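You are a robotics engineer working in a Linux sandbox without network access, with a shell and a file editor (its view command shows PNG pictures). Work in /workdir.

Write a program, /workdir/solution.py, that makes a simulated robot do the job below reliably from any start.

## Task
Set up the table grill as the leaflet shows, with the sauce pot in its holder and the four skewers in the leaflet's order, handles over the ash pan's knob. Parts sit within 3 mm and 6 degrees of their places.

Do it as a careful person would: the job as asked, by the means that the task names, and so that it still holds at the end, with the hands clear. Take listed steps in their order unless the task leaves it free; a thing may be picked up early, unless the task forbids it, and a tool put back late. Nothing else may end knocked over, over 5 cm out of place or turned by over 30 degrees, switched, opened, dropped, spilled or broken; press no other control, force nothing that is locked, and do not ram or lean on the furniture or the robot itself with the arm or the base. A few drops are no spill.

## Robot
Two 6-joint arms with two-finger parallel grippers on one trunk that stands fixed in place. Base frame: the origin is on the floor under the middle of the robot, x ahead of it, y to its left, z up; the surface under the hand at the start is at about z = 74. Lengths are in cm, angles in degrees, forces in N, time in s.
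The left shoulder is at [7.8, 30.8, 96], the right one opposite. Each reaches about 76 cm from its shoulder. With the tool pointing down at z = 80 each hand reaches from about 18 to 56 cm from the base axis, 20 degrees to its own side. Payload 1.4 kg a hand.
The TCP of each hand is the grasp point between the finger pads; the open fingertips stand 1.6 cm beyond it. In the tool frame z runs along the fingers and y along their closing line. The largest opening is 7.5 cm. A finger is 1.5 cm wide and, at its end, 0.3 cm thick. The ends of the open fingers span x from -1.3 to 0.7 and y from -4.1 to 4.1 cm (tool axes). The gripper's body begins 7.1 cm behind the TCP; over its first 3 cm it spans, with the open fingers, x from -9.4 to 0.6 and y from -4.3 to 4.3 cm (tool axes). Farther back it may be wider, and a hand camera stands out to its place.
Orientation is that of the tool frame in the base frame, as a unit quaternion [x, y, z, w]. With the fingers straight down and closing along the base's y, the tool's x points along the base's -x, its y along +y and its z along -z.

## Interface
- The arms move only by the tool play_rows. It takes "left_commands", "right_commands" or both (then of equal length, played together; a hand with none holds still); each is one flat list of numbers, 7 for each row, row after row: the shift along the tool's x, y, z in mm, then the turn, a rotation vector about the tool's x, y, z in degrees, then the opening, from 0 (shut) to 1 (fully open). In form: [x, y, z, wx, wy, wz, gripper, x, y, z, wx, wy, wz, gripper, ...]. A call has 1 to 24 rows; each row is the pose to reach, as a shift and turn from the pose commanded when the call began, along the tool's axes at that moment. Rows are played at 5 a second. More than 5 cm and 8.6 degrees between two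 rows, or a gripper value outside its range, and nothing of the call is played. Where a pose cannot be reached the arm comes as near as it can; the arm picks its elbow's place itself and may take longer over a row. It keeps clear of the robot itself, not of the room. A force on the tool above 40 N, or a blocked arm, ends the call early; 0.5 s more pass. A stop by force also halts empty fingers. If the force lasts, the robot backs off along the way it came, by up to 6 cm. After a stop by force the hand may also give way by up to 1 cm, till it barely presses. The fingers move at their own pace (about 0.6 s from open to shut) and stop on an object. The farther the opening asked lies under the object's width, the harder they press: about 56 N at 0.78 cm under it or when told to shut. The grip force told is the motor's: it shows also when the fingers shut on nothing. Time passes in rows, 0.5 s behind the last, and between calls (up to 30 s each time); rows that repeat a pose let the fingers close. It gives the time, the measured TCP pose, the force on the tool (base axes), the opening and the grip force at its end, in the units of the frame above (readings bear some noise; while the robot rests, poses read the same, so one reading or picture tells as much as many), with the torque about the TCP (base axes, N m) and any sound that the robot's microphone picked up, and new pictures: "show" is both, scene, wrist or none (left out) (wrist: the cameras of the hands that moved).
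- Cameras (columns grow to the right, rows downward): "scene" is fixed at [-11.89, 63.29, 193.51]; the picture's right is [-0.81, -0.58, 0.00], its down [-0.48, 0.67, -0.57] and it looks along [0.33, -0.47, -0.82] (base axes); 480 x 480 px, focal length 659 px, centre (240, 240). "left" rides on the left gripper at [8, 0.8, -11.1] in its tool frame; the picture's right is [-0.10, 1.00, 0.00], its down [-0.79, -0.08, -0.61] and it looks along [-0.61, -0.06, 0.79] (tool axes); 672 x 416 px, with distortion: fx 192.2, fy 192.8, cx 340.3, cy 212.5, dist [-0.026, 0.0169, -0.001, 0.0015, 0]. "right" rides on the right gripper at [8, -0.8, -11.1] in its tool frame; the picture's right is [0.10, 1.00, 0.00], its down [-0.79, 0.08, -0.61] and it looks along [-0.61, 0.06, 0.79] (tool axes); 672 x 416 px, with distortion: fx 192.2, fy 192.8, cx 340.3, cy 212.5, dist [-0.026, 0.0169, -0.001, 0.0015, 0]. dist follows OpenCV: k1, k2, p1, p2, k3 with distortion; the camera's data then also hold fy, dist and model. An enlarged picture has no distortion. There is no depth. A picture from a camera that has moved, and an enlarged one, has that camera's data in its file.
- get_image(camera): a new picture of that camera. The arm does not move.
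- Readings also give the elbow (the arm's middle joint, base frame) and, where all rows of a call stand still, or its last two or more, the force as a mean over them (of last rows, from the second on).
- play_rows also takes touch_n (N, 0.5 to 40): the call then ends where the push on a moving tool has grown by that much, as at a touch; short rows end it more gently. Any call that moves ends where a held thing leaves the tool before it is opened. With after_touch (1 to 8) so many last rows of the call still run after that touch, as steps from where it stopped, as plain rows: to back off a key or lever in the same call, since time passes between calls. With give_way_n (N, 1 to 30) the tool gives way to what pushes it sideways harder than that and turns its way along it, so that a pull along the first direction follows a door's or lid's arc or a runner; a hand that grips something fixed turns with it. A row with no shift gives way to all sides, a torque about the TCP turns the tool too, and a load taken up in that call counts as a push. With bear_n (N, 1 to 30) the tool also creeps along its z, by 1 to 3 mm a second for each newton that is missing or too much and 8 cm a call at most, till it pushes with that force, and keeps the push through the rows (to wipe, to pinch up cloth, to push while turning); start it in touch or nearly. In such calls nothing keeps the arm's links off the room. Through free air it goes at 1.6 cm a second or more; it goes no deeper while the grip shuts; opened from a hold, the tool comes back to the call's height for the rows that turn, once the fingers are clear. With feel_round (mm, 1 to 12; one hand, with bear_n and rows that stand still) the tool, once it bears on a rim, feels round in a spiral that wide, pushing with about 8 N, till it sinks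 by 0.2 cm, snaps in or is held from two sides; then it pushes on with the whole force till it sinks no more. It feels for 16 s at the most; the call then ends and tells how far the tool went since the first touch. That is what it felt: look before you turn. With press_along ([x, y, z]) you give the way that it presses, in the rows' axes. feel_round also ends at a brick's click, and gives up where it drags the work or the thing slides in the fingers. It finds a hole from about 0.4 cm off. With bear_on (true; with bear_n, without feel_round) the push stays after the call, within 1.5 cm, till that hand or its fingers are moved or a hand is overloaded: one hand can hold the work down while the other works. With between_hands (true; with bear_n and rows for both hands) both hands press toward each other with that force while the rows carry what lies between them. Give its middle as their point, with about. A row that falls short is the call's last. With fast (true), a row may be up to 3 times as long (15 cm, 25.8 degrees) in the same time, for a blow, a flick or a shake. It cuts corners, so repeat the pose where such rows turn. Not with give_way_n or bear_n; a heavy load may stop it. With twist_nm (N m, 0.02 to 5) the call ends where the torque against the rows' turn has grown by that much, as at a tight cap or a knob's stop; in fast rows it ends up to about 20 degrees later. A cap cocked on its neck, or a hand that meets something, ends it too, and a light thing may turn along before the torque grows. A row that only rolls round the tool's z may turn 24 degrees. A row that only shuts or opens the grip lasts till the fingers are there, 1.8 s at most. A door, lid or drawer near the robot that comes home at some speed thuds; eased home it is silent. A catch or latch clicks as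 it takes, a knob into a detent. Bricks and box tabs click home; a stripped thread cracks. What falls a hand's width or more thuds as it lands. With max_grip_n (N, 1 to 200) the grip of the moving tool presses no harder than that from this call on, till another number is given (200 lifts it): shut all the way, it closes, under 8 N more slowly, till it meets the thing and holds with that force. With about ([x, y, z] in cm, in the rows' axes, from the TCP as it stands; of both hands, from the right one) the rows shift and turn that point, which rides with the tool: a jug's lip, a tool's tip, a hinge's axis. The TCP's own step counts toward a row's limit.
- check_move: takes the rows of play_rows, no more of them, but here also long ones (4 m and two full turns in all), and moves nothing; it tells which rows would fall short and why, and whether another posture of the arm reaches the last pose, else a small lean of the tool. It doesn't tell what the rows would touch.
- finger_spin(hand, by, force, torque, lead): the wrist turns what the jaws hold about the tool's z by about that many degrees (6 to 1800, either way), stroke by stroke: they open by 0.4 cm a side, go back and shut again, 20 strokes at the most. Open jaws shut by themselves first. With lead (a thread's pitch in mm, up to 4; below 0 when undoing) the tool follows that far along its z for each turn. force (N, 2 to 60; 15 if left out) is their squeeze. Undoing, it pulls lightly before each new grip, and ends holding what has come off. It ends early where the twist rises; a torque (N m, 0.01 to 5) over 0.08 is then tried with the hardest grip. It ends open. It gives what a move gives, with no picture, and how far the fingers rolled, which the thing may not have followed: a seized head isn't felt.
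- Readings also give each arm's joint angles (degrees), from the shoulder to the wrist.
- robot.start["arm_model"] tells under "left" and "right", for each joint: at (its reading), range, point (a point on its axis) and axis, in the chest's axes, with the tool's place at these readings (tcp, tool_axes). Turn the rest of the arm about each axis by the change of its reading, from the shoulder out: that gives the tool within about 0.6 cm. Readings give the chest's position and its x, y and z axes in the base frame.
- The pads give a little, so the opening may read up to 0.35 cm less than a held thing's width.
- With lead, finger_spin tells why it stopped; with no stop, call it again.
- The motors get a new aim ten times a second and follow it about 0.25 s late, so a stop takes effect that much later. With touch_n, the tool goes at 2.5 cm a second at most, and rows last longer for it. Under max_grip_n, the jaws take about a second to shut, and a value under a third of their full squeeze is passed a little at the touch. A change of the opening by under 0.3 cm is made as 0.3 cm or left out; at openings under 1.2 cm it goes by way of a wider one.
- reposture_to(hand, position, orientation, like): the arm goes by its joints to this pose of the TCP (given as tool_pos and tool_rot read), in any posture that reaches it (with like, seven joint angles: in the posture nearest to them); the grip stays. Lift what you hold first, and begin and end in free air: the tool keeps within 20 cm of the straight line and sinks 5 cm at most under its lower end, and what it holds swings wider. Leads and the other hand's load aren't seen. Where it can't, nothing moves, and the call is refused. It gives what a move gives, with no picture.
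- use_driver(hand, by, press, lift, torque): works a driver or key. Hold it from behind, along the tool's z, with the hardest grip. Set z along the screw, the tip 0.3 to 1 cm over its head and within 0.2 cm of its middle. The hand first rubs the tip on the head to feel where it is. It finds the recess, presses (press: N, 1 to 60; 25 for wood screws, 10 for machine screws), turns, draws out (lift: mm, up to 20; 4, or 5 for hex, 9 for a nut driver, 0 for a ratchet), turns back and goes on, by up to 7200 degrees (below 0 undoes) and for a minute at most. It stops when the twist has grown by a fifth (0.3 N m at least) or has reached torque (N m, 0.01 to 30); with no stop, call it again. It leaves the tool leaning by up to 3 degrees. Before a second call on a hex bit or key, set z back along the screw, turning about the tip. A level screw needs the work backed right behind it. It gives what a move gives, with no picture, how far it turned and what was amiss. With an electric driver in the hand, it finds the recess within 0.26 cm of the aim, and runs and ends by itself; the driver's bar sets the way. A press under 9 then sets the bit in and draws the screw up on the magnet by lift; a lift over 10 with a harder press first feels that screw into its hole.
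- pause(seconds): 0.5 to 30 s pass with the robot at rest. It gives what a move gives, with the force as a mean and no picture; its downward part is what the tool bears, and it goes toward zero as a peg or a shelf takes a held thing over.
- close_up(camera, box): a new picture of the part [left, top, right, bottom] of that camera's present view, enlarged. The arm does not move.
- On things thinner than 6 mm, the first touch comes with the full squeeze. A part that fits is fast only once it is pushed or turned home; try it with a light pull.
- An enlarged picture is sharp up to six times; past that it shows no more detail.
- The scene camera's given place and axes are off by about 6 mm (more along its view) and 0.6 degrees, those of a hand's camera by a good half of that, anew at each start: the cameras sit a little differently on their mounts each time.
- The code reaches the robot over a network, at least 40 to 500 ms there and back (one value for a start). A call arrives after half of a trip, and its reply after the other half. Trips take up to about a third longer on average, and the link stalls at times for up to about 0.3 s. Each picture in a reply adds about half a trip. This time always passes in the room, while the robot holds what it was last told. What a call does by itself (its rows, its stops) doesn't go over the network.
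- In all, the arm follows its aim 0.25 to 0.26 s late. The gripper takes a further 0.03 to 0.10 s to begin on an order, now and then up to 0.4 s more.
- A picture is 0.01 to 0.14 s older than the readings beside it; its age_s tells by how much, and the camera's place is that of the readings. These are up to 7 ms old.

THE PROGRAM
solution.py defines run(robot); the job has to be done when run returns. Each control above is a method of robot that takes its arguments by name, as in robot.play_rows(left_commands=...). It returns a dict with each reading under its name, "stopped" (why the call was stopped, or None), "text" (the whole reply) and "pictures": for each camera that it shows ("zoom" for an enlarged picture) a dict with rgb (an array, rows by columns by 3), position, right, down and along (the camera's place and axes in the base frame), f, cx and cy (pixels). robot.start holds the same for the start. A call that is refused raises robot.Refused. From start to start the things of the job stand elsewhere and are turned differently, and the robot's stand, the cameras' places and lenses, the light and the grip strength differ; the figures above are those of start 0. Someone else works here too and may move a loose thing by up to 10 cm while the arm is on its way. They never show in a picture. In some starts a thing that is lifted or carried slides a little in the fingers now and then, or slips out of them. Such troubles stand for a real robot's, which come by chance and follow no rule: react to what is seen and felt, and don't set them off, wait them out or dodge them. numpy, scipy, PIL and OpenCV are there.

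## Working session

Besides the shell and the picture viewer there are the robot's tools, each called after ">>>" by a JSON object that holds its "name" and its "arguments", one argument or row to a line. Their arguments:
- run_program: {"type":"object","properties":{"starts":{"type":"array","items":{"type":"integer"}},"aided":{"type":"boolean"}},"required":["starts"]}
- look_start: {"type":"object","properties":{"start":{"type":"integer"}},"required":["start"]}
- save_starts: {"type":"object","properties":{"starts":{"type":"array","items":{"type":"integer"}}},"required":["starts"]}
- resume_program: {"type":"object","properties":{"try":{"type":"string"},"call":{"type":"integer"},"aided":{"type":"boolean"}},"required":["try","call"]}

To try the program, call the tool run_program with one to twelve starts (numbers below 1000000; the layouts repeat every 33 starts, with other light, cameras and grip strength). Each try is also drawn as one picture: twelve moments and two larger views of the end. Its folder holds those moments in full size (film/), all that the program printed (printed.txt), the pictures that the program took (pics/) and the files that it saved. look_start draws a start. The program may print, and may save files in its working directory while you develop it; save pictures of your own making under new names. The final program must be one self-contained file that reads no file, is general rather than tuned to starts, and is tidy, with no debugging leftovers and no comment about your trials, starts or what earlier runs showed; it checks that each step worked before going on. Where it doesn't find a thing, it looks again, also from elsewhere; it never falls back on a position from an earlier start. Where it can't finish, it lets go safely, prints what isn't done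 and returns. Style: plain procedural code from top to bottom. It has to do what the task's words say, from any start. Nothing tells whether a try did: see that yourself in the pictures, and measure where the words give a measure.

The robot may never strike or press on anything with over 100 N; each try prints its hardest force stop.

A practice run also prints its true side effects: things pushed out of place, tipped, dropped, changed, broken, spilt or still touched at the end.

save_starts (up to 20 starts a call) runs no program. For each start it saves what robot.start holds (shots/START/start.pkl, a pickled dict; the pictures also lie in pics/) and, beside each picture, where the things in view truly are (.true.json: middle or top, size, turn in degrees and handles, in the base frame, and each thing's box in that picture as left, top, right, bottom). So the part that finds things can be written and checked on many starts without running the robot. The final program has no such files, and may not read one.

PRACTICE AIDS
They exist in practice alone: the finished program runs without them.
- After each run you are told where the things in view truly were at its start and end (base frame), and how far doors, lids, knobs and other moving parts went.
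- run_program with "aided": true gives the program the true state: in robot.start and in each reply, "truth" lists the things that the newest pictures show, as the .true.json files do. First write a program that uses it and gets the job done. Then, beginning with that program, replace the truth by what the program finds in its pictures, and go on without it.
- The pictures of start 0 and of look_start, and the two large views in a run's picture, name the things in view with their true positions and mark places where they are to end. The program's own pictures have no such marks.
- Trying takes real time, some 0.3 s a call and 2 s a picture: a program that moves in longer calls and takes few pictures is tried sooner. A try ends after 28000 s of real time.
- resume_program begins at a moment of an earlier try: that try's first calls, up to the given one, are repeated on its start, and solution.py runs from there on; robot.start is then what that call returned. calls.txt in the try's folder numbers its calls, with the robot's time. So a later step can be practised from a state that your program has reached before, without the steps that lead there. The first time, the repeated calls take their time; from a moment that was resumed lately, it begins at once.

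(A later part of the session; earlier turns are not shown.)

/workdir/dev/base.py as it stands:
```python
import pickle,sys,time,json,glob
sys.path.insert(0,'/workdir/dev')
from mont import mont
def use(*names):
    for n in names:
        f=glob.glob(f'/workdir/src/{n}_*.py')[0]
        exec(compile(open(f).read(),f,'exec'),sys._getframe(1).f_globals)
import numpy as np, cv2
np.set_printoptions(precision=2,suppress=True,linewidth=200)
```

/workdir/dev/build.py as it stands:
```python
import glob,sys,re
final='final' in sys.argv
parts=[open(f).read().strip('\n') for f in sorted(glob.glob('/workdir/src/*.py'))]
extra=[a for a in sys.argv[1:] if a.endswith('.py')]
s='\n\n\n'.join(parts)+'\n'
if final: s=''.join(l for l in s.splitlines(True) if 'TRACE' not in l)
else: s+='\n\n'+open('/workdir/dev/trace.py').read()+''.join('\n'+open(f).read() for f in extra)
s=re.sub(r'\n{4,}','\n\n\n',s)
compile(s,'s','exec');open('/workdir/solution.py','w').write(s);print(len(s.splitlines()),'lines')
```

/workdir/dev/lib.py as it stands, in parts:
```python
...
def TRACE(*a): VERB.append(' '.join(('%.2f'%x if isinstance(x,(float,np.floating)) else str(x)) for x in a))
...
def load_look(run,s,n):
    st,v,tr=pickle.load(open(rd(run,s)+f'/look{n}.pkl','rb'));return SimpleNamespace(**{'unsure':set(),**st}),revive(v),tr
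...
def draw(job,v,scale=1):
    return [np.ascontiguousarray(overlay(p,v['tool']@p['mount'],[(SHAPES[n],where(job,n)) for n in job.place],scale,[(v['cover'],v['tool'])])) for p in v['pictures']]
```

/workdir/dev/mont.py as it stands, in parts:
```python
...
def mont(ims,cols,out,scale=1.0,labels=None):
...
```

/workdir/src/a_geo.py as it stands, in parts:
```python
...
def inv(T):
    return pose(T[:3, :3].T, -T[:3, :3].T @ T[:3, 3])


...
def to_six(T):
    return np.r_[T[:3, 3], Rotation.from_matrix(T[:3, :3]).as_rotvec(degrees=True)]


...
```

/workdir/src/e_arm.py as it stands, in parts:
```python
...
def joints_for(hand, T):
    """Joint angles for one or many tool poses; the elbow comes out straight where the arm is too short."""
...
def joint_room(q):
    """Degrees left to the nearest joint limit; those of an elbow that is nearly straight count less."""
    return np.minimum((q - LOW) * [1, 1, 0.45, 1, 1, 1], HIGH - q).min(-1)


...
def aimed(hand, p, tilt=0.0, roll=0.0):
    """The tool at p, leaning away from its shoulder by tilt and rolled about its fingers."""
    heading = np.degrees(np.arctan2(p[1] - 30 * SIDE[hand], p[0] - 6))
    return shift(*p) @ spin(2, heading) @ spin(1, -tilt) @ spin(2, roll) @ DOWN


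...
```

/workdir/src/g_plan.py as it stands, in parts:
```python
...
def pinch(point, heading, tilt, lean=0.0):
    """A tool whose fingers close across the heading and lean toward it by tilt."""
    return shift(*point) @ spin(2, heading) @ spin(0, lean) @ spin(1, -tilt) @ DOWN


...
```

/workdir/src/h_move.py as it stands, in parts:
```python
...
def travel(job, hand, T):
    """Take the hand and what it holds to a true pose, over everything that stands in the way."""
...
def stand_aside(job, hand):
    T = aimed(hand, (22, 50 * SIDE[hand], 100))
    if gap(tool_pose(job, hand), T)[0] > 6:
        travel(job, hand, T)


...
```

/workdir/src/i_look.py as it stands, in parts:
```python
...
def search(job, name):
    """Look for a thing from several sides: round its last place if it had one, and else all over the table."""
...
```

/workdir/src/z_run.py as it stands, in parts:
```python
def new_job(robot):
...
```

```bash
cd /workdir; grep -E "STATE|bring|done|TROUBLE|closed|SOUND|TEXT|plan" runs/019_start5/trace.txt | cut -c1-170
```

```text
[25 50 69] STATE ash pan
[25 50 71] plan 1 [ 43.43  -8.35  74.    -0.    -0.   -91.54] [('pot', 'right')]
[39 100 108] closed pot 4.75 [-0.1  -0.01 -0.02  0.14 -0.13 -0.19]
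[57 143 151] STATE ash pan
[57 143 151] bring ash pan 1.78 left 1 0
[71 175 176] closed ash pan 3.55 [ 0.03  0.15  0.05 -0.32  0.23  0.1 ]
[104 242 244] done ash pan (np.float64(3.8147611907948185), np.float64(0.3323891065449122))
[104 242 244] STATE ash pan
[121 289 277] done ash pan (np.float64(0.08878323514743817), np.float64(0.21181846917096425))
[121 289 277] STATE grate
[121 289 277] bring grate 1.00 left 4 0
[136 324 305] closed grate 0.78 [-0.06  0.    0.02 -0.2   0.15 -0.13]
[165 389 377] done grate (np.float64(0.392411384364733), np.float64(0.22190658056762286))
[165 389 377] STATE ash pan
[172 406 390] STATE ash pan
[185 437 408] done ash pan (np.float64(0.1343047916775181), np.float64(0.05358628151172471))
[185 437 408] STATE grate
[185 437 408] bring grate 0.00 right 7 0
[199 466 427] closed grate 0.78 [ 0.01 -0.19 -0.15 -0.23 -0.43  0.01]
[235 540 512] done grate (np.float64(0.11746456725675583), np.float64(0.41409359043083044))
[235 540 512] STATE first rail
[235 540 513] bring first rail 0.80 left 15 0
[249 573 535] closed first rail 0.29 [-0.12  0.09  0.05 -0.1  -0.4   0.16]
[274 628 604] done first rail (np.float64(0.26377701312987867), np.float64(2.245889038453599))
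[274 628 604] STATE second rail
[281 646 619] STATE second rail
[281 646 619] bring second rail 2.01 left 17 0
[296 683 645] closed second rail 0.29 [-0.01  0.03  0.06  0.09  0.14 -0.12]
[321 741 708] done second rail (np.float64(0.22346787113264627), np.float64(2.0553273841125588))
[321 741 708] STATE pot
[328 758 718] STATE pot
[328 758 718] bring pot 0.00 right 8 0
[340 787 735] closed pot 4.73 [ 0.01  0.09 -0.06 -0.04 -0.11  0.  ]
[365 841 783] done pot (np.float64(0.2704438218407597), np.float64(0.41698490286479245))
[365 841 783] STATE sausage
[365 841 783] bring sausage 0.34 right 25 0
[380 871 802] closed sausage 1.48 [-0.01  0.04  0.13  0.14  0.04 -0.17]
[403 920 854] done sausage (np.float64(0.25594079734998), np.float64(0.8788889530542069))
[403 920 854] STATE sausage
[403 920 854] bring sausage 0.34 left 25 0
[417 957 878] closed sausage 1.48 [ 0.1   0.08  0.09 -0.15 -0.08 -0.  ]
[441 1006 931] done sausage (np.float64(0.3170179680682418), np.float64(0.5140809541190108))
[441 1006 931] STATE sausage
[441 1006 931] bring sausage 0.34 left 25 0
[452 1026 950] closed sausage 1.48 [ 0.04 -0.15  0.02  0.1  -0.24  0.18]
[477 1078 1006] done sausage (np.float64(0.41983015869711293), np.float64(0.8883405891948797))
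[477 1078 1006] STATE sausage
[477 1078 1006] bring sausage 0.34 left 25 0
[489 1101 1022] closed sausage 1.48 [ 0.13 -0.01  0.03 -0.03  0.12 -0.11]
[513 1150 1065] done sausage (np.float64(0.27906029932840537), np.float64(0.24091866897286565))
[513 1150 1065] STATE sausage
[513 1150 1066] bring sausage 0.34 left 25 0
[523 1168 1079] TROUBLE the sausage is not seen where it was
[525 1175 1082] STATE sausage
[525 1175 1082] bring sausage 0.34 right 25 0
[541 1217 1106] closed sausage 1.48 [ 0.1  -0.08  0.1   0.18  0.16 -0.09]
[573 1281 1170] done sausage (np.float64(0.25505872039198135), np.float64(0.5041060940423404))
[573 1281 1170] STATE sausage
[573 1281 1170] bring sausage 0.34 right 25 0
[587 1304 1188] closed sausage 1.48 [ 0.12  0.08  0.06 -0.04 -0.03  0.18]
[620 1371 1266] done sausage (np.float64(0.2957389741902918), np.float64(0.6761391583261401))
[620 1371 1266] STATE sausage
[620 1371 1266] bring sausage 0.34 right 25 0
[631 1390 1284] closed sausage 1.48 [ 0.02 -0.1   0.07  0.25  0.11 -0.08]
[655 1439 1348] done sausage (np.float64(0.30052889434302216), np.float64(1.0422036797092227))
[655 1439 1348] STATE sausage
[655 1439 1348] bring sausage 0.34 right 25 0
[667 1461 1368] closed sausage 1.48 [-0.    0.12 -0.04 -0.2  -0.07  0.2 ]
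[689 1503 1422] done sausage (np.float64(0.31356674784142313), np.float64(0.6040476495887573))
[689 1503 1422] STATE sausage
[689 1503 1422] bring sausage 0.34 right 25 0
[701 1525 1442] closed sausage 1.48 [ 0.07  0.03  0.09  0.04  0.26 -0.11]
[723 1567 1495] done sausage (np.float64(0.3631803844019592), np.float64(0.5638155252121546))
[723 1567 1495] STATE sausage
[723 1567 1495] bring sausage 0.34 right 25 0
[735 1590 1515] closed sausage 1.48 [-0.01 -0.05  0.07  0.04 -0.05  0.09]
[757 1632 1570] done sausage (np.float64(0.28266504335569664), np.float64(0.6817902399412662))
[757 1632 1570] STATE sausage
[757 1632 1570] bring sausage 0.34 right 25 0
[768 1650 1587] closed sausage 1.48 [-0.04  0.07 -0.03 -0.11 -0.06  0.05]
[791 1695 1642] done sausage (np.float64(0.18524853931806048), np.float64(0.784106190805918))
[791 1695 1642] STATE maize
[791 1695 1642] bring maize 0.02 right 22 0
[804 1725 1663] closed maize 1.48 [-0.18 -0.07 -0.05  0.2  -0.1   0.16]
[829 1780 1723] done maize (np.float64(0.18098145774183924), np.float64(1.25686421018264))
[829 1780 1723] STATE pepper
[829 1780 1723] bring pepper 0.00 right 22 0
[842 1811 1743] closed pepper 1.48 [ 0.01 -0.13 -0.11  0.07 -0.2  -0.23]
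[865 1860 1805] done pepper (np.float64(0.2645472847124409), np.float64(2.6825168374755))
[865 1860 1805] STATE pepper
[865 1860 1805] bring pepper 0.03 right 22 0
[878 1886 1824] closed pepper 1.48 [ 0.03 -0.03 -0.06  0.12  0.09  0.13]
[908 1948 1905] done pepper (np.float64(0.503526816074598), np.float64(0.9603889063171539))
[908 1948 1905] STATE sausage
[908 1948 1905] bring sausage 0.34 right 25 0
[919 1968 1925] closed sausage 1.48 [ 0.06  0.1   0.16 -0.15 -0.18 -0.09]
[943 2017 1988] done sausage (np.float64(0.3050986529899565), np.float64(0.7911055874048202))
[943 2017 1988] STATE sausage
[943 2017 1988] bring sausage 0.34 right 25 0
[954 2036 2005] closed sausage 1.48 [ 0.12  0.08 -0.05 -0.18 -0.08 -0.2 ]
[976 2078 2063] done sausage (np.float64(0.25908536351626993), np.float64(0.8692421859591194))
[976 2078 2063] STATE sausage
[976 2078 2063] bring sausage 0.34 right 25 0
[991 2104 2088] closed sausage 1.48 [-0.01 -0.01 -0.01 -0.16  0.01  0.2 ]
[1015 2152 2143] done sausage (np.float64(0.2666017427803807), np.float64(0.7138474417745372))
```

View /workdir/runs/019_start5/film.png

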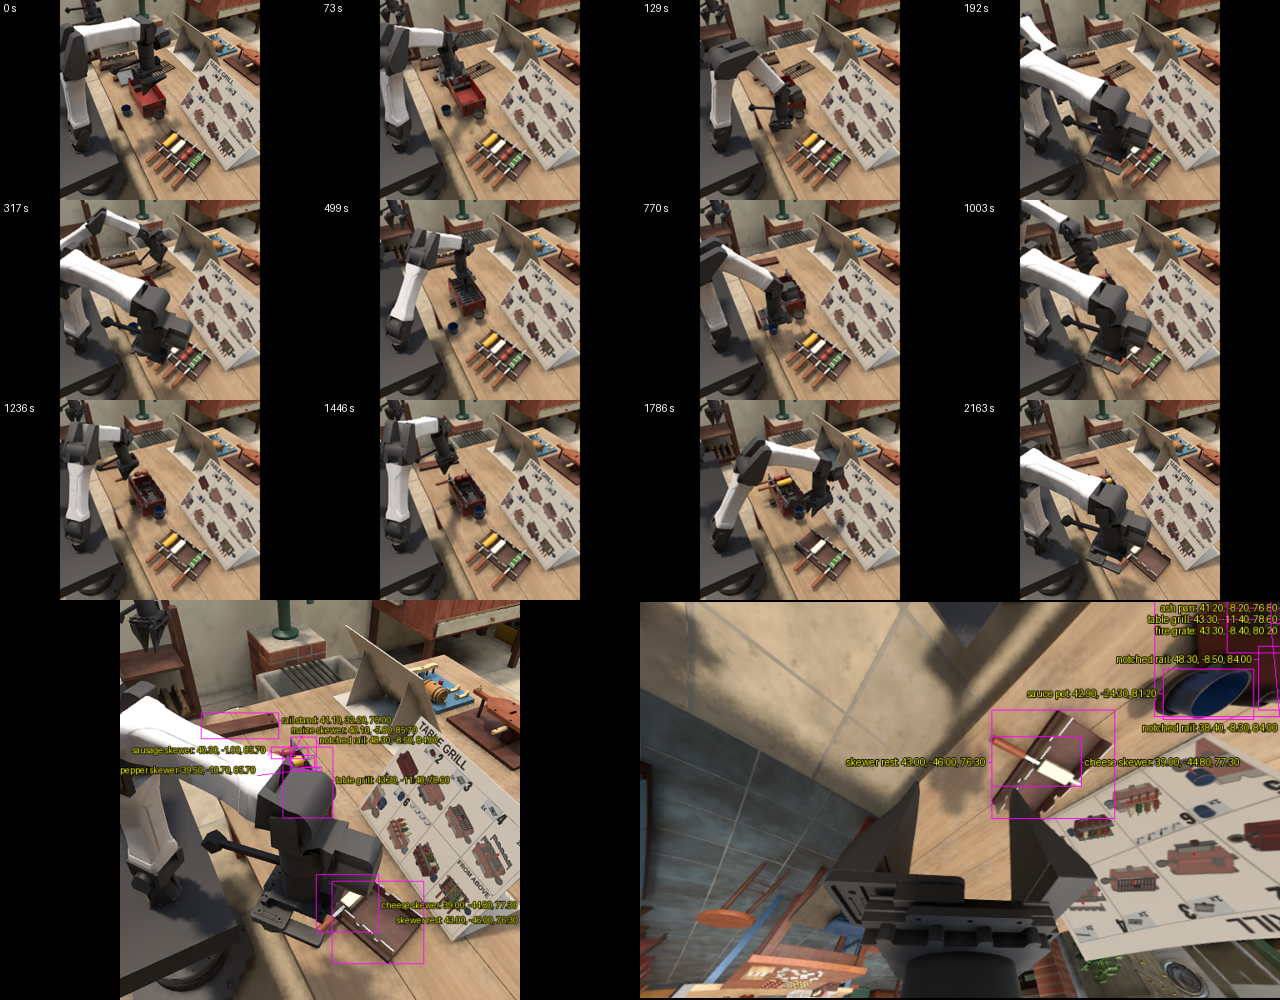

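```bash
cd /workdir; awk -F'[][ ]' '$2>=136 && $2<=165 || $2>=249 && $2<=281 || $2>=340 && $2<=403' runs/019_start5/trace.txt | grep -vE "register|reach|locate" | sed 's/np.float64//g; s/^\[[0-9]* [0-9]* [0-9]*\]//' | cut -c1-200
```

```text
 closed grate 0.78 [-0.06  0.    0.02 -0.2   0.15 -0.13]
   slide grate [0.8  0.75 0.75 0.73] [ 0.01 -0.    0.   -0.15 -0.26  0.04]
 look 23 l corr 0.75 1.0 *grill 0.60/2402 skewe 0.34/678 *grate 0.80/16300 sausa 0.32/286 maize 0.45/346 peppe 0.36/439  | grate true [ -1.27 -11.06  12.2 ] err [0.15 0.05 0.36] yaw 0.4 tilt 4 est 4.5
   slide grate [0.79 0.74 0.72 0.46] [-0.   -0.    0.01 -0.01  0.05  0.06]
 look 24 l corr 0.27 0.5 *grill 0.57/963 ash p 0.48/1363 *grate 0.79/16765 leafl 0.48/1371  | grate true [-0.15 -0.01 11.3 ] err [0.3  0.02 0.01] yaw 0.1 tilt 0 est 0.5
 home grill grate 5.60 [0.16 0.55]
   slide grate [0.8  0.75 0.73 0.46] [ 0.    0.   -0.   -0.05 -0.01 -0.01]
 look 25 l corr 0.04 0.1 *grill 0.50/859 *grate 0.80/16765 leafl 0.43/1376  | grate true [-0.15 -0.01 11.8 ] err [0.17 0.05 0.08] yaw -0.1 tilt 1 est 0.2
 home grill grate 5.60 [0.04 0.13]
   slide grate [0.78 0.73 0.73 0.5 ] [-1.47  0.    1.01 -0.01  0.32  0.02]
 look 26 l corr 0.04 0.6 *grill 0.75/3663 ash p 0.47/1695 *grate 0.78/16787  | grate true [-0.34 -0.22  9.6 ] err [0.38 0.02 0.11] yaw -0.2 tilt 0 est 0.4
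 home grill grate 3.60 [0.24 0.11]
   slide grate [0.72 0.67 0.67 0.49] [-0.    0.    0.01 -0.05 -0.01  0.02]
 look 27 l corr 0.04 0.2 *grill 0.47/5394 ash p 0.33/1078 *grate 0.72/11925  | grate true [-0.25 -0.12  6.7 ] err [0.28 0.06 0.07] yaw -0.0 tilt 0 est 0.1
 home grill grate 0.35 [0.07 0.25]
 look 28 l corr 0.17 0.3 *grill 0.77/3884 *grate 0.76/10647 
 done grate ((0.392411384364733), (0.22190658056762286))
 STATE ash pan
 closed first rail 0.29 [-0.12  0.09  0.05 -0.1  -0.4   0.16]
   slide first rail [0.69 0.64 0.54 0.58] [ 0.03 -0.   -0.01 -0.02  0.32 -0.03]
 look 46 l corr 0.58 0.9 *grill 0.63/2418 skewe 0.39/765 *first 0.70/1875 maize 0.47/253 peppe 0.38/218  | first rail true [-0.38 -4.82 14.7 ] err [-0.07  0.1   0.05] yaw 0.0 tilt 2 est 2.6
   slide first rail [0.68 0.63 0.51 0.54] [-0.18 -0.   -0.22 -0.03 -2.7  -0.07]
 look 47 l corr 0.07 0.1 *grill 0.66/2452 *first 0.68/1875  | first rail true [ 0.03 -5.11 13.2 ] err [-0.07  0.05  0.1 ] yaw 0.0 tilt 1 est 0.1
 home grill first rail 3.25 [0.08 0.11]
   slide first rail [0.68 0.63 0.59 0.61] [ 0.02  0.   -0.04 -0.01  0.1   0.  ]
 look 48 l corr 0.06 0.0 *grill 0.70/2975 *first 0.68/1846  | first rail true [-0.07 -5.11 11.3 ] err [-0.04  0.05  0.11] yaw 0.1 tilt 1 est 0.1
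 home grill first rail 1.25 [0.14 0.22]
   slide first rail [0.71 0.66 0.63 0.57] [ 0.02  0.   -0.01 -0.03  0.14  0.02]
 look 49 l corr 0.04 0.1 *grill 0.72/3420 *first 0.71/1849  | first rail true [ 0.03 -5.11 10.4 ] err [-0.07  0.06  0.04] yaw 0.0 tilt 1 est 0.1
 home grill first rail 0.35 [0.07 0.14]
 look 50 l corr 0.05 0.1 *grill 0.68/3746 *first 0.46/2344  | first rail true [ 0.02 -4.91 10.  ] err [-0.23  0.07 -0.05] yaw 0.7 tilt 3 est 2.1
 done first rail ((0.26377701312987867), (2.245889038453599))
 STATE second rail
 STATE second rail
 bring second rail 2.01 left 17 0
 closed pot 4.73 [ 0.01  0.09 -0.06 -0.04 -0.11  0.  ]
   slide pot [0.75 0.68 0.7  0.54] [ 0.   -0.   -0.   -0.    2.41 -0.  ]
 look 62 r corr 0.18 0.4 *grill 0.65/4046 *pot 0.78/723 first 0.45/2242  | pot true [16.17 -0.44 11.6 ] err [-0.03  0.01  0.15] yaw 82.7 tilt 0 est 1.6
   slide pot [0.81 0.74 0.66 0.72] [ 0.12 -0.01 -0.06  0.01 -1.59 -0.  ]
 look 63 r corr 0.05 0.0 *grill 0.66/3836 *pot 0.82/734 first 0.42/2693  | pot true [15.96 -0.15  8.8 ] err [-0.03 -0.09  0.15] yaw 82.8 tilt 1 est 0.6
 home grill pot 1.90 [0.26 0.16]
   slide pot [0.79 0.73 0.69 0.59] [-0.   -0.   -0.01  0.    0.59 -0.  ]
 look 64 r corr 0.06 0.1 *grill 0.65/3866 *pot 0.79/735 first 0.41/2595  | pot true [15.95  0.15  9.1 ] err [-0.   -0.1   0.09] yaw 82.0 tilt 2 est 0.1
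 home grill pot 1.90 [0.07 0.12]
   slide pot [0.79 0.7  0.73 0.58] [-0.24  0.    0.25  0.01 -2.04 -0.  ]
 look 65 r corr 0.05 0.2 *grill 0.66/3786 *pot 0.79/562 first 0.44/2829  | pot true [15.96 -0.05  7.3 ] err [-0.02 -0.06  0.09] yaw 82.0 tilt 2 est 0.2
 home grill pot 0 [0.12 0.22]
 look 66 r corr 0.07 0.2 *grill 0.68/3963 *pot 0.83/625 first 0.44/2220 
 done pot ((0.2704438218407597), (0.41698490286479245))
 STATE sausage
 bring sausage 0.34 right 25 0
 look 67 r corr 0.41 1.0 grate 0.39/254 first 0.38/544 secon 0.45/477 *sausa 0.63/1363 
 look 68 r corr 0.06 0.2 first 0.43/463 secon 0.44/540 *sausa 0.63/1342 
 home sausage None 3.60 [0.15 0.24]
 look 69 r corr 0.09 0.3 first 0.41/289 *sausa 0.57/1457 
 home sausage None 0 [0.3  0.17]
 look 70 r corr 0.01 0.1 first 0.41/300 *sausa 0.58/1422 
 home sausage None 0 [0.07 0.13]
 closed sausage 1.48 [-0.01  0.04  0.13  0.14  0.04 -0.17]
   slide sausage [0.67 0.63 0.62 0.58] [ 0.07  0.01 -0.07 -0.02  0.92 -0.06]
 look 71 r corr 0.51 0.7 *grill 0.73/3215 first 0.49/2629 *sausa 0.68/903  | sausage true [-7.33 -3.66 17.2 ] err [-0.07 -0.18  0.03] yaw -0.8 tilt 1 est 0.6
   slide sausage [0.62 0.56 0.56 0.51] [-0.28  0.01  0.22 -0.01 -3.17  0.02]
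 look 72 r corr 0.09 0.1 *grill 0.76/3626 *sausa 0.63/884  | sausage true [-7.14 -3.46 14.  ] err [-0.08 -0.12  0.01] yaw 0.0 tilt 1 est 0.4
 home grill sausage 2.60 [0.14 0.24]
   slide sausage [0.6  0.54 0.57 0.57] [-0.08 -0.01 -0.05 -0.03  4.06 -0.13]
 look 73 r corr 0.08 0.2 *grill 0.71/3831 first 0.46/2605 *sausa 0.60/856  | sausage true [-7.14 -3.36 12.  ] err [-0.07 -0.14  0.12] yaw 0.2 tilt 0 est 0.2
 home grill sausage 0.60 [0.06 0.07]
   slide sausage [0.59 0.57 0.54 0.52] [-0.23  0.01  0.28 -0.01 -2.21  0.  ]
 look 74 r corr 0.04 0.1 *grill 0.72/3809 first 0.48/2572 *sausa 0.59/853  | sausage true [-7.04 -3.45 11.8 ] err [-0.14 -0.11  0.06] yaw 0.2 tilt 0 est 0.3
 home grill sausage 0.35 [0.13 0.08]
 look 75 r corr 0.02 0.2 *grill 0.68/3726 first 0.48/2743 *sausa 0.66/1396  | grill true [10.29 -0.09 -7.1 ] err [ 0.07 -0.14  0.42] yaw 0.0 tilt 0 est 0.9
 done sausage ((0.25594079734998), (0.8788889530542069))
 STATE sausage
 bring sausage 0.34 left 25 0
```

```bash
cd /workdir; cat > dev/show2.py <<'E'
from lib import *
run,s=sys.argv[1:3];ims=[];lab=[]
for n in sys.argv[3:]:
    job,v,tr=load_look(run,int(s),n.rstrip('rw'));k=0 if 'w' in n else 1
    ims.append(v['pictures'][k]['rgb'][::-1,::-1,::-1] if 'r' in n else draw(job,v)[k][::-1,::-1]);lab.append(n)
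mont(ims,2,'/workdir/view/a.png',1,lab)
E
python3 dev/show2.py 19 5 28r 28 47r 47 74r 74
```

```text
(no output)
```

View /workdir/view/a.png

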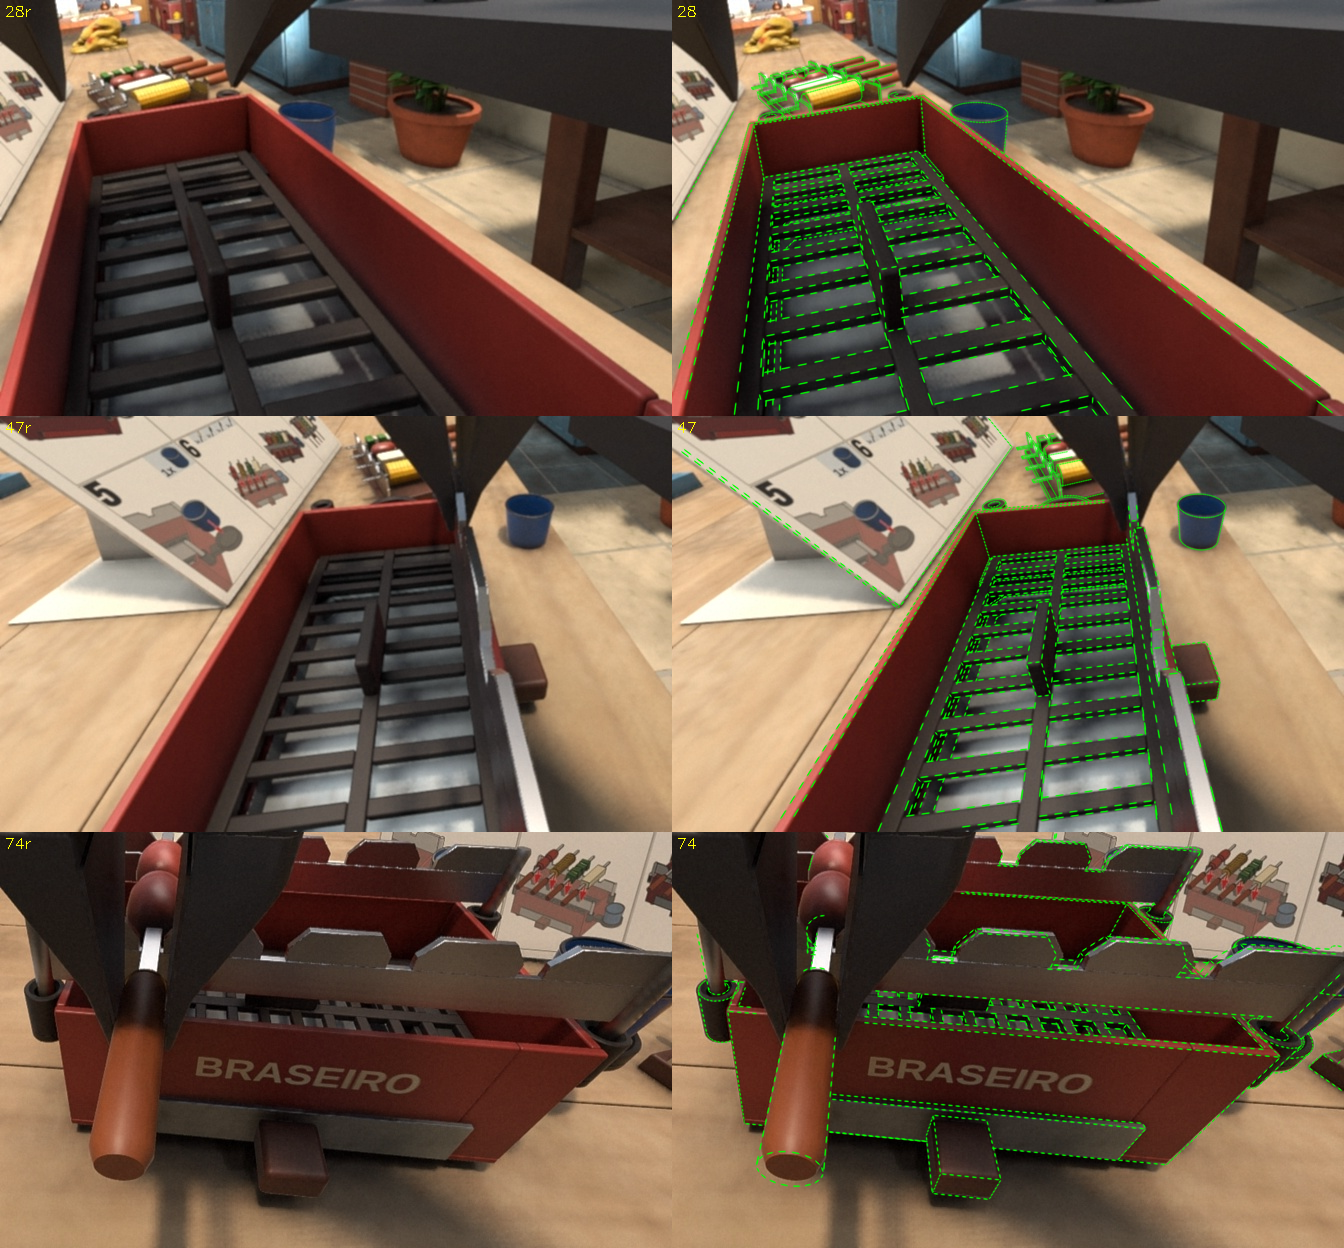

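```bash
cd /workdir/dev; sed -i 's/p1=9.17/p1=9.155/; s/d=12,c=0.9/d=12.013,c=0.907/; s/h=1.78)/h=1.793)/' dims2.py; time OMP_NUM_THREADS=1 python3 dims2.py "[(19,5,n) for n in list(range(1,85))+list(range(85,213,3))]+[(19,25,n) for n in range(1,44,2)]+[(19,0,n) for n in range(1,20,2)]+[(19,30,n) for n in range(1,8)]"
```

```text
no deriv ash pan w
no deriv ash pan d
no deriv ash pan c
no deriv ash pan zf
no deriv ash pan h
0 {'grill': '0.727', 'ash pa': '0.685', 'grate': '0.715', 'pot': '0.792', 'first ': '0.694', 'second': '0.705', 'sausag': '0.713', 'maize': '0.758', 'pepper': '0.690', 'cheese': '0.780'}
no deriv ash pan w
no deriv ash pan d
no deriv ash pan c
no deriv ash pan zf
no deriv ash pan h
1 {'grill': '0.732', 'ash pa': '0.683', 'grate': '0.716', 'pot': '0.795', 'first ': '0.705', 'second': '0.708', 'sausag': '0.745', 'maize': '0.792', 'pepper': '0.708', 'cheese': '0.808'}
no deriv ash pan w
no deriv ash pan d
no deriv ash pan c
no deriv ash pan zf
no deriv ash pan h
2 {'grill': '0.735', 'ash pa': '0.685', 'grate': '0.717', 'pot': '0.795', 'first ': '0.706', 'second': '0.708', 'sausag': '0.748', 'maize': '0.796', 'pepper': '0.707', 'cheese': '0.811'}
no deriv ash pan w
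no deriv ash pan d
no deriv ash pan c
no deriv ash pan zf
no deriv ash pan h
3 {'grill': '0.738', 'ash pa': '0.685', 'grate': '0.714', 'pot': '0.795', 'first ': '0.706', 'second': '0.708', 'sausag': '0.746', 'maize': '0.796', 'pepper': '0.708', 'cheese': '0.813'}
grill L=10.99(-0.01) W=6.48(-0.02) t=0.36(-0.01) z0=1.14(+0.10) zf=1.43(+0.03) H=9.20(+0.00) sx=7.73(-0.02) sz=3.87(-0.01) lx=7.73(-0.02) lz=4.57(-0.01) px=11.81(+0.01) py=5.00(+0.00) pr=0.89(-0.01) p0=6.67(+0.05) p1=9.21(+0.06) hr=0.63(+0.17) hx=16.01(+0.06) R=2.78(-0.02) h0=4.63(+0.03) h1=5.71(-0.01) ri=2.52(+0.07) aw=0.98(+0.01) a0=4.08(-0.12?) a1=4.77(-0.23?)
pan w=7.55(+0.00?) d=12.01(+0.00?) c=0.91(+0.00?) fw=8.40(+0.00) ft=0.27(-0.03) fh=2.80(+0.00) zf=0.35(+0.00?) kw=1.28(+0.00) kl=3.27(-0.03) k0=0.62(+0.12) k1=2.39(+0.09) t=0.25(-0.01) h=1.79(+0.00?)
grate L=10.20(+0.00) l=9.65(-0.00) W=5.80(-0.00) w=5.06(+0.01) h=0.42(-0.00) m=0.37(+0.00) tl=1.94(+0.04) tw=0.34(-0.01) th=3.17(-0.03) b=0.28(-0.00) p=1.81(+0.00)
pot r0=2.12(+0.02) r1=2.47(+0.00) H=4.34(-0.01?)
rail px=11.80(+0.00) foot=2.82(+0.00) top=5.98(+0.00) dp=1.42(-0.03) nb=0.51(+0.01) nt=1.07(-0.02) nv=0.76(-0.01) t=0.17(+0.02) r=0.36(-0.02) H=5.99(-0.04)
skewer e=14.53(-0.00) e1=14.13(+0.03?) es=0.74(+0.09) r=0.80(+0.01) n=7.50(-0.03) n1=7.91(+0.01?) ns=0.76(+0.06) bw=0.35(+0.02) bt=0.04(-0.06) mr=1.44(-0.06) ml=3.93(+0.01) cw=1.31(+0.04) cl=3.88(+0.00) ch=0.89(-0.06) pw=1.14(-0.02) pl=0.72(+0.02) pp=2.06(-0.01) sr=1.37(+0.03) sc=1.95(-0.01) s1=1.05(+0.05?) s2=1.92(-0.03) ss=0.64(+0.04)
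real	1m21.737s
user	2m16.221s
sys	0m2.994s
```

```bash
cd /workdir; grep -E "STATE|bring|done|TROUBLE|closed|SOUND|TEXT|plan|drag|home grill" runs/019_start0/trace.txt | cut -c1-190 | sed -n 1,36p; echo;  awk -F'[][ ]' '$2>=185 && $2<=262' runs/019_start25/trace.txt | grep -vE "register|locate|slide" | sed 's/np.float64//g; s/^\[[0-9]* [0-9]* [0-9]*\]//' | cut -c1-170
```

```text
[25 51 66] STATE ash pan
[25 51 70] plan 7 [  32.98   -6.44   74.     -0.     -0.   -129.45] [('pot', 'right')]
[36 92 102] closed pot 4.77 [ 0.04  0.01 -0.1  -0.06 -0.03 -0.1 ]
[61 148 155] home grill None 3.60 [0.21 0.13]
[65 156 162] home grill None 0 [0.12 0.05]
[66 158 164] closed grill 0.40 [ 0.02  0.11 -0.04  0.03  0.01 -0.18]
[67 163 170] drag 0 [-0.36  1.08  0.12  1.16 -0.49  5.47] lag [ 0.08 -0.9  -0.03  0.99  0.4  -5.72] 0.42 [5.4, -0.1, -0.3]
[68 167 175] drag 1 [-0.21  1.25  0.34  2.83  1.21 -3.27] lag [-0.36 -1.93 -0.05  2.73 -1.38 -2.52] 0.46 [6.9, -3.6, 0.1]
[71 172 183] drag 2 [ 0.09  0.56  0.31  3.22  1.38 -2.17] lag [-0.71 -2.35 -0.1   3.13 -2.31 -0.67] 0.46 [11.1, -2.7, 0.2]
[72 177 188] drag 3 [-0.06 -0.21  0.32  3.04  1.37 -0.38] lag [-0.81 -2.16 -0.12  2.96 -2.23 -0.32] 0.46 [8.6, -2.9, -0.1]
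[73 182 193] drag 4 [ 1.61 -0.06  0.23  2.38 -1.7   0.01] lag [ 0.39 -2.2  -0.12  2.34  0.84 -0.31] 0.46 [8.5, -4.7, 0.7]
[76 186 199] drag 5 [ 0.9  -0.04  0.08  2.11 -1.23  0.71] lag [ 1.53 -2.31 -0.16  2.38  3.54 -0.6 ] 0.46 [8.9, -3.6, 0.2]
[77 191 202] drag 6 [ 1.2  -0.21  0.03  1.84 -3.22 -0.17] lag [ 2.45 -2.16 -0.15  2.12  5.53 -0.38] 0.46 [4.4, -9.0, -0.8]
[86 205 215] STATE ash pan
[95 228 232] STATE ash pan
[95 228 232] bring ash pan 1.50 left 6 0
[111 261 256] closed ash pan 3.55 [-0.13 -0.07 -0.06  0.18 -0.31  0.12]
[119 280 277] TEXT ["left hand out of reach, approached as far as the arm can: row 2 (row 2: the arm would meet the robot's body; short by 0.6 cm and 0.0 degrees)"]
[120 282 278] TEXT ["left hand out of reach, approached as far as the arm can: row 1 (row 1: the arm would meet the robot's body; short by 1.6 cm and 2.0 degrees)"]
[122 283 280] home grill ash pan 2.50 [0.33 7.39]
[123 283 281] TEXT ["left hand out of reach, approached as far as the arm can: row 1 (row 1: the arm would meet the robot's body; short by 1.4 cm and 1.0 degrees)"]
[125 284 283] home grill ash pan 0 [0.31 9.86]
[126 284 284] TEXT ["left hand out of reach, approached as far as the arm can: row 1 (row 1: the arm would meet the robot's body; short by 1.4 cm and 1.0 degrees)"]
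[128 286 286] home grill ash pan 0 [3.37 9.9 ]
[129 286 287] TEXT ["left hand out of reach, approached as far as the arm can: row 1 (row 1: the arm would meet the robot's body; short by 0.7 cm and 1.0 degrees)"]
[129 287 287] TROUBLE the ash pan does not go into its slot
[132 299 299] STATE ash pan
[132 299 299] bring ash pan 2.14 left 6 0
[133 299 300] TEXT ['left hand out of reach, approached as far as the arm can: row 1 (row 1: joint 4 at its end (1 is at the shoulder); short by 1.0 cm and 0.0 degrees)']
[134 300 302] TEXT ['left hand out of reach, approached as far as the arm can: row 3 (row 3: joint 4 at its end (1 is at the shoulder); short by 0.6 cm and 1.0 degrees)']
[138 308 312] TEXT ["left hand out of reach, approached as far as the arm can: row 9 (row 9: the arm would meet the robot's body; short by 1.7 cm and 2.0 degrees)"]
[139 310 312] TEXT ["left hand out of reach, approached as far as the arm can: row 1 (row 1: the arm would meet the robot's body; short by 2.2 cm and 2.0 degrees)"]
[141 311 314] home grill ash pan 2.50 [0.82 7.43]
[142 311 315] TEXT ["left hand out of reach, approached as far as the arm can: row 1 (row 1: the arm would meet the robot's body; short by 1.1 cm and 1.0 degrees)"]
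[144 312 317] home grill ash pan 0 [0.8  9.92]
[145 312 318] TEXT ["left hand out of reach, approached as far as the arm can: row 1 (row 1: the arm would meet the robot's body; short by 1.3 cm and 1.0 degrees)"]

 look 33 l corr 0.08 0.5 *grill 0.82/5151 *grate 0.14/1429 
 home grill grate 0.35 [1.77 6.25]
   reach [1.54 2.09] [ 1.14 -0.96  1.33]
 look 34 l corr 0.21 0.6 *grill 0.48/7178 ash p 0.48/4206 skewe 0.47/1464 *grate 0.43/5754 maize 0.43/517 peppe 0.48/239 
 home grill grate 5.60 [3.21 4.3 ]
   reach [1.73 2.91] [ 1.78 -0.48  2.25]
 look 35 l corr 0.16 1.6 *grill 0.52/6111 *grate 0.82/5812 leafl 0.38/243 
 home grill grate 3.60 [1.65 2.46]
   reach [0.63 0.65] [ 0.56 -0.25  0.42]
   reach [0.37 0.58] [ 0.33 -0.14  0.44]
   reach [0.35 0.49] [ 0.37 -0.06  0.37]
 look 36 l corr 0.11 0.5 *grill 0.50/6340 rail  0.11/213 *grate 0.86/5820 leafl 0.33/282 
 home grill grate 5.60 [0.25 0.52]
   reach [0.18 0.49] [ 0.15 -0.08  0.4 ]
   reach [0.26 0.45] [ 0.22 -0.12  0.36]
   reach [0.25 0.47] [ 0.17 -0.18  0.37]
 look 37 l corr 0.16 0.7 *grill 0.51/6486 rail  0.47/205 *grate 0.86/5843 leafl 0.35/273 
 home grill grate 5.60 [0.3  0.38]
   reach [0.33 0.42] [0.28 0.02 0.32]
   reach [0.31 0.53] [ 0.27 -0.07  0.4 ]
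   reach [0.3  0.45] [ 0.27 -0.09  0.32]
 look 38 l corr 0.04 0.2 *grill 0.52/6364 *grate 0.86/5957 leafl 0.37/276 
 home grill grate 5.60 [0.31 0.48]
   reach [1.03 2.31] [ 0.93 -0.39  1.85]
 look 39 l corr 0.19 0.2 *grill 0.56/6164 *grate 0.87/6491 leafl 0.31/259 
 home grill grate 3.60 [0.45 2.95]
   reach [0.39 0.81] [ 0.29 -0.3   0.59]
   reach [0.38 0.7 ] [ 0.25 -0.3   0.52]
   reach [0.37 0.73] [ 0.29 -0.25  0.55]
 look 40 l corr 0.17 0.3 *grill 0.55/6457 *grate 0.85/6335 leafl 0.43/249 
 home grill grate 5.60 [0.75 0.43]
   reach [0.89 1.93] [ 0.76 -0.43  1.63]
 look 41 l corr 0.21 0.2 *grill 0.58/6107 *grate 0.65/3520 leafl 0.39/242 
 home grill grate 3.60 [0.95 1.98]
 TROUBLE the grate does not go into its place
 STATE grate
 bring grate 2.90 left 16 1
 look 42 l corr 0.36 0.8 *grill 0.46/1445 ash p 0.41/1647 skewe 0.48/1728 *grate 0.42/4982 secon 0.39/666 peppe 0.45/293 
   reach [3.98 2.93] [-3.59  0.24 -1.52]
 look 43 l corr 0.39 0.7 *grill 0.23/2060 ash p 0.29/2536 *grate 0.47/3021 secon 0.46/232 peppe 0.47/251 
 TROUBLE the grill is not seen where it was
 STATE grate
 bring grate inf left 0 0
 look 44 l corr 0.00 0.0 grill 0.34/2812 skewe 0.18/572 *grate 0.24/5298 pot 0.21/409 maize 0.28/433 chees 0.25/223 
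 TEXT ['stops so far: 1', 'stopped in row 20 (left hand): the arm was blocked; the commanded pose is now the measured one']
 TROUBLE the left arm was stopped: stopped in row 20 (left hand): the arm was blocked; the commanded pose is now the measured one
 TEXT ['stops so far: 1']
 TEXT ['stops so far: 1']
 STATE grate
 TEXT ['stops so far: 1']
 TEXT ['stops so far: 1']
 TEXT ['stops so far: 1']
 TEXT ['stops so far: 1']
 TEXT ['stops so far: 1']
 TEXT ['stops so far: 1']
 TEXT ['stops so far: 1']
 TEXT ['stops so far: 1']
 TEXT ['stops so far: 1']
 TEXT ['stops so far: 1']
```

```bash
cd /workdir; awk -F'[][ ]' '$2>=105 && $2<=186' runs/019_start25/trace.txt | grep -vE "register|locate|reach" | sed 's/np.float64//g; s/^\[[0-9]* [0-9]* [0-9]*\]//' | cut -c1-200; python3 dev/show2.py 19 25 28w 29w 30w 31w 32w 33w
```

```text
 look 18 l corr 0.08 1.1 *grill 0.72/3325 
 home grill None 0 [0.04 0.13]
 look 19 l corr 0.13 1.1 *grill 0.75/2940 *ash p 0.74/6348  | ash pan true [ 0.12 -2.1   2.8 ] err [ 0.06 -0.06  0.  ] yaw 0.0 tilt 0 est 0.0
 push 0.50 0.02 [ 0.19 -6.51  1.4   0.01 -0.    0.04]
 done ash pan ((0.183691686705388), (0.03955030076739849))
 STATE grate
 bring grate inf left 0 0
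 look 20 l corr 0.26 0.5 *grate 0.83/11273 
 look 21 l corr 0.04 0.0 *grate 0.82/11824 
 home grate None 1.50 [0.18 0.21]
 done grate None
 STATE grate
 STATE ash pan
 look 22 l corr 0.31 0.4 *grill 0.82/4173 *ash p 0.70/4989  | ash pan true [ 0.22 -2.1   2.8 ] err [ 0.03 -0.08  0.01] yaw 0.1 tilt 0 est 0.0
 look 23 l corr 0.06 0.2 *grill 0.74/2752 
 home grill None 0 [0.22 0.27]
 look 24 l corr 0.07 0.1 *grill 0.76/2946 *ash p 0.74/6085  | ash pan true [ 0.22 -2.1   2.8 ] err [ 0.02 -0.08  0.01] yaw 0.2 tilt 0 est 0.0
 push 0.50 0.14 [ 0.26 -6.53  1.41  0.02 -0.01  0.18]
 done ash pan ((0.2472333068823571), (0.18023613568328695))
 STATE grate
 bring grate 1.80 left 16 1
 look 25 l corr 0.23 0.8 *grate 0.82/15530 
 look 26 l corr 0.09 0.1 *grate 0.84/14263 
 home grate None 3.60 [0.29 0.43]
 look 27 l corr 0.07 0.1 *grate 0.83/13647 
 home grate None 0 [0.24 0.2 ]
 look 28 l corr 0.06 0.1 *grate 0.84/13067 
 home grate None 0 [0.05 0.12]
 closed grate 3.96 [-0.06 -0.04 -0.1  -0.03 -0.   -0.15]
   slide grate [0.79 0.74 0.52 0.38] [-0.    0.   -0.01 -0.04 -0.66 -0.18]
 look 29 l corr 0.28 0.7 *grill 0.77/3470 *grate 0.79/12635  | grate true [-0.85  5.57 11.3 ] err [0.06 0.05 0.16] yaw -0.6 tilt 4 est 4.5
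   slide grate [0.81 0.76 0.43 0.46] [-0.01  0.    0.    0.07 -0.2  -0.07]
 look 30 l corr 0.08 0.1 *grill 0.80/5152 *grate 0.81/13086  | grate true [-0.15 -0.01 11.7 ] err [0.1  0.06 0.06] yaw -0.2 tilt 1 est 0.5
 home grill grate 5.60 [0.1  0.08]
   slide grate [0.77 0.69 0.57 0.49] [ 0.12  0.   -0.1  -0.04 -0.37 -0.03]
 look 31 l corr 0.01 0.1 *grill 0.77/6260 *grate 0.78/10718  | grate true [-0.25 -0.12  9.6 ] err [0.12 0.02 0.14] yaw 0.2 tilt 0 est 0.3
 home grill grate 3.60 [0.19 0.09]
   slide grate [0.71 0.7  0.68 0.87] [-1.11 -0.    1.28 -0.   11.1   0.  ]
 look 32 l corr 0.10 0.5 *grill 0.82/5905 *grate 0.92/268  | grate true [-0.06  0.09  6.4 ] err [ 0.1   1.51 -0.31] yaw 0.1 tilt 0 est 10.7
 home grill grate 0.35 [1.71 1.38]
   slide grate [0.   0.1  0.08 0.07] [ -1.38  -0.01  -1.44  -0.1  -30.09   0.22]
 look 33 l corr 0.08 0.5 *grill 0.82/5151 *grate 0.14/1429 
 home grill grate 0.35 [1.77 6.25]
```

View /workdir/view/a.png

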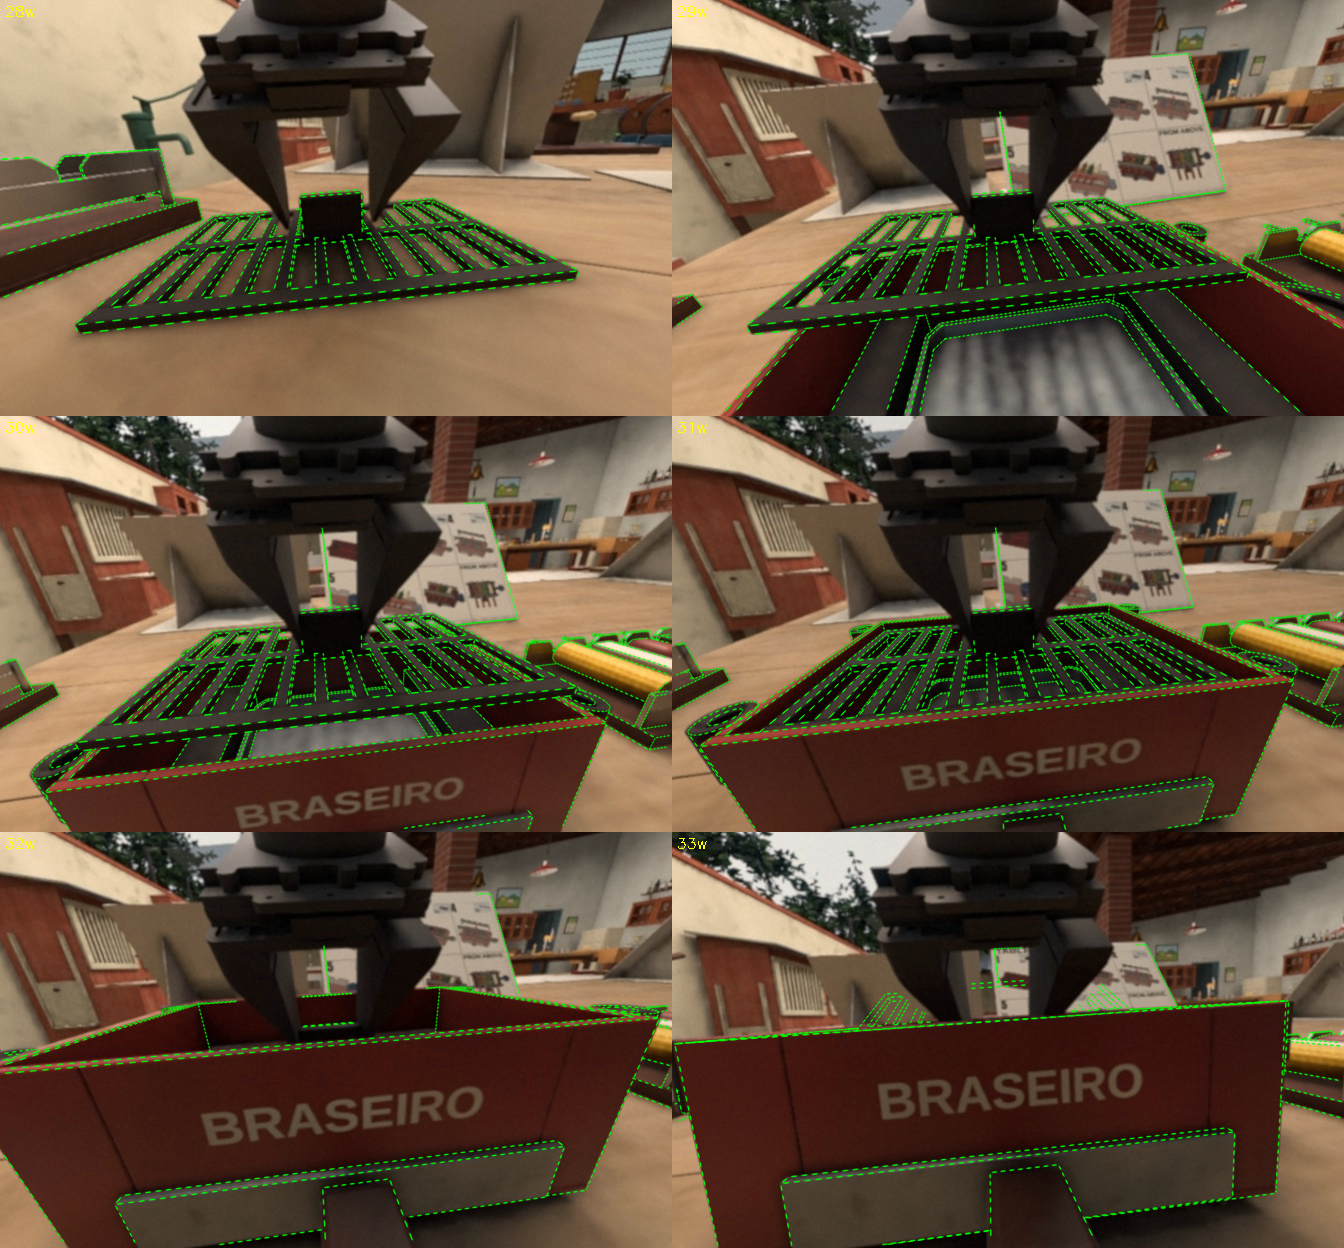

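```bash
cd /workdir; cat > dev/x_body.py <<'E'
def run(robot):
    import re
    job=new_job(robot);out=[];hand='left';stand_aside(job,'right');travel(job,hand,aimed(hand,(34,10,100)))
    first=True
    for y in (-10,0,10,20,30,42,55):
        for head,tilt in ((-90,0),(0,0),(-90,24)):
            row=[]
            for x in (12,16,18,20,22,24,27):
                P=[pinch((x,y,z),head,tilt) for z in np.arange(98,74,-1.0)]
                ok=np.array([joint_room(joints_for(hand,T))>0 for T in P])
                if not ok.any(): row.append(' J ');continue
                P=[T for T,o in zip(P,ok) if o]
                rows=[np.r_[to_six(inv(job.aim[hand])@T)*[10,10,10,1,1,1],0.4] for T in P]
                r=robot.check_move(left_commands=np.ravel(rows).tolist())
                m=re.search(r"row (\d+)[^;]*?robot",r['text'])
                if m and first: TRACE(r['text']);TRACE(list(r));first=False
                out.append((x,y,head,tilt,[T[2,3] for T in P],r['text']))
                row.append('%3d'%P[int(m.group(1))-1][2,3] if m else ' ok')
            TRACE(y,head,tilt,' '.join(row))
    _pk.dump(out,open('body.pkl','wb'))
E
python3 dev/build.py dev/x_body.py
```

```text
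1922 lines
```

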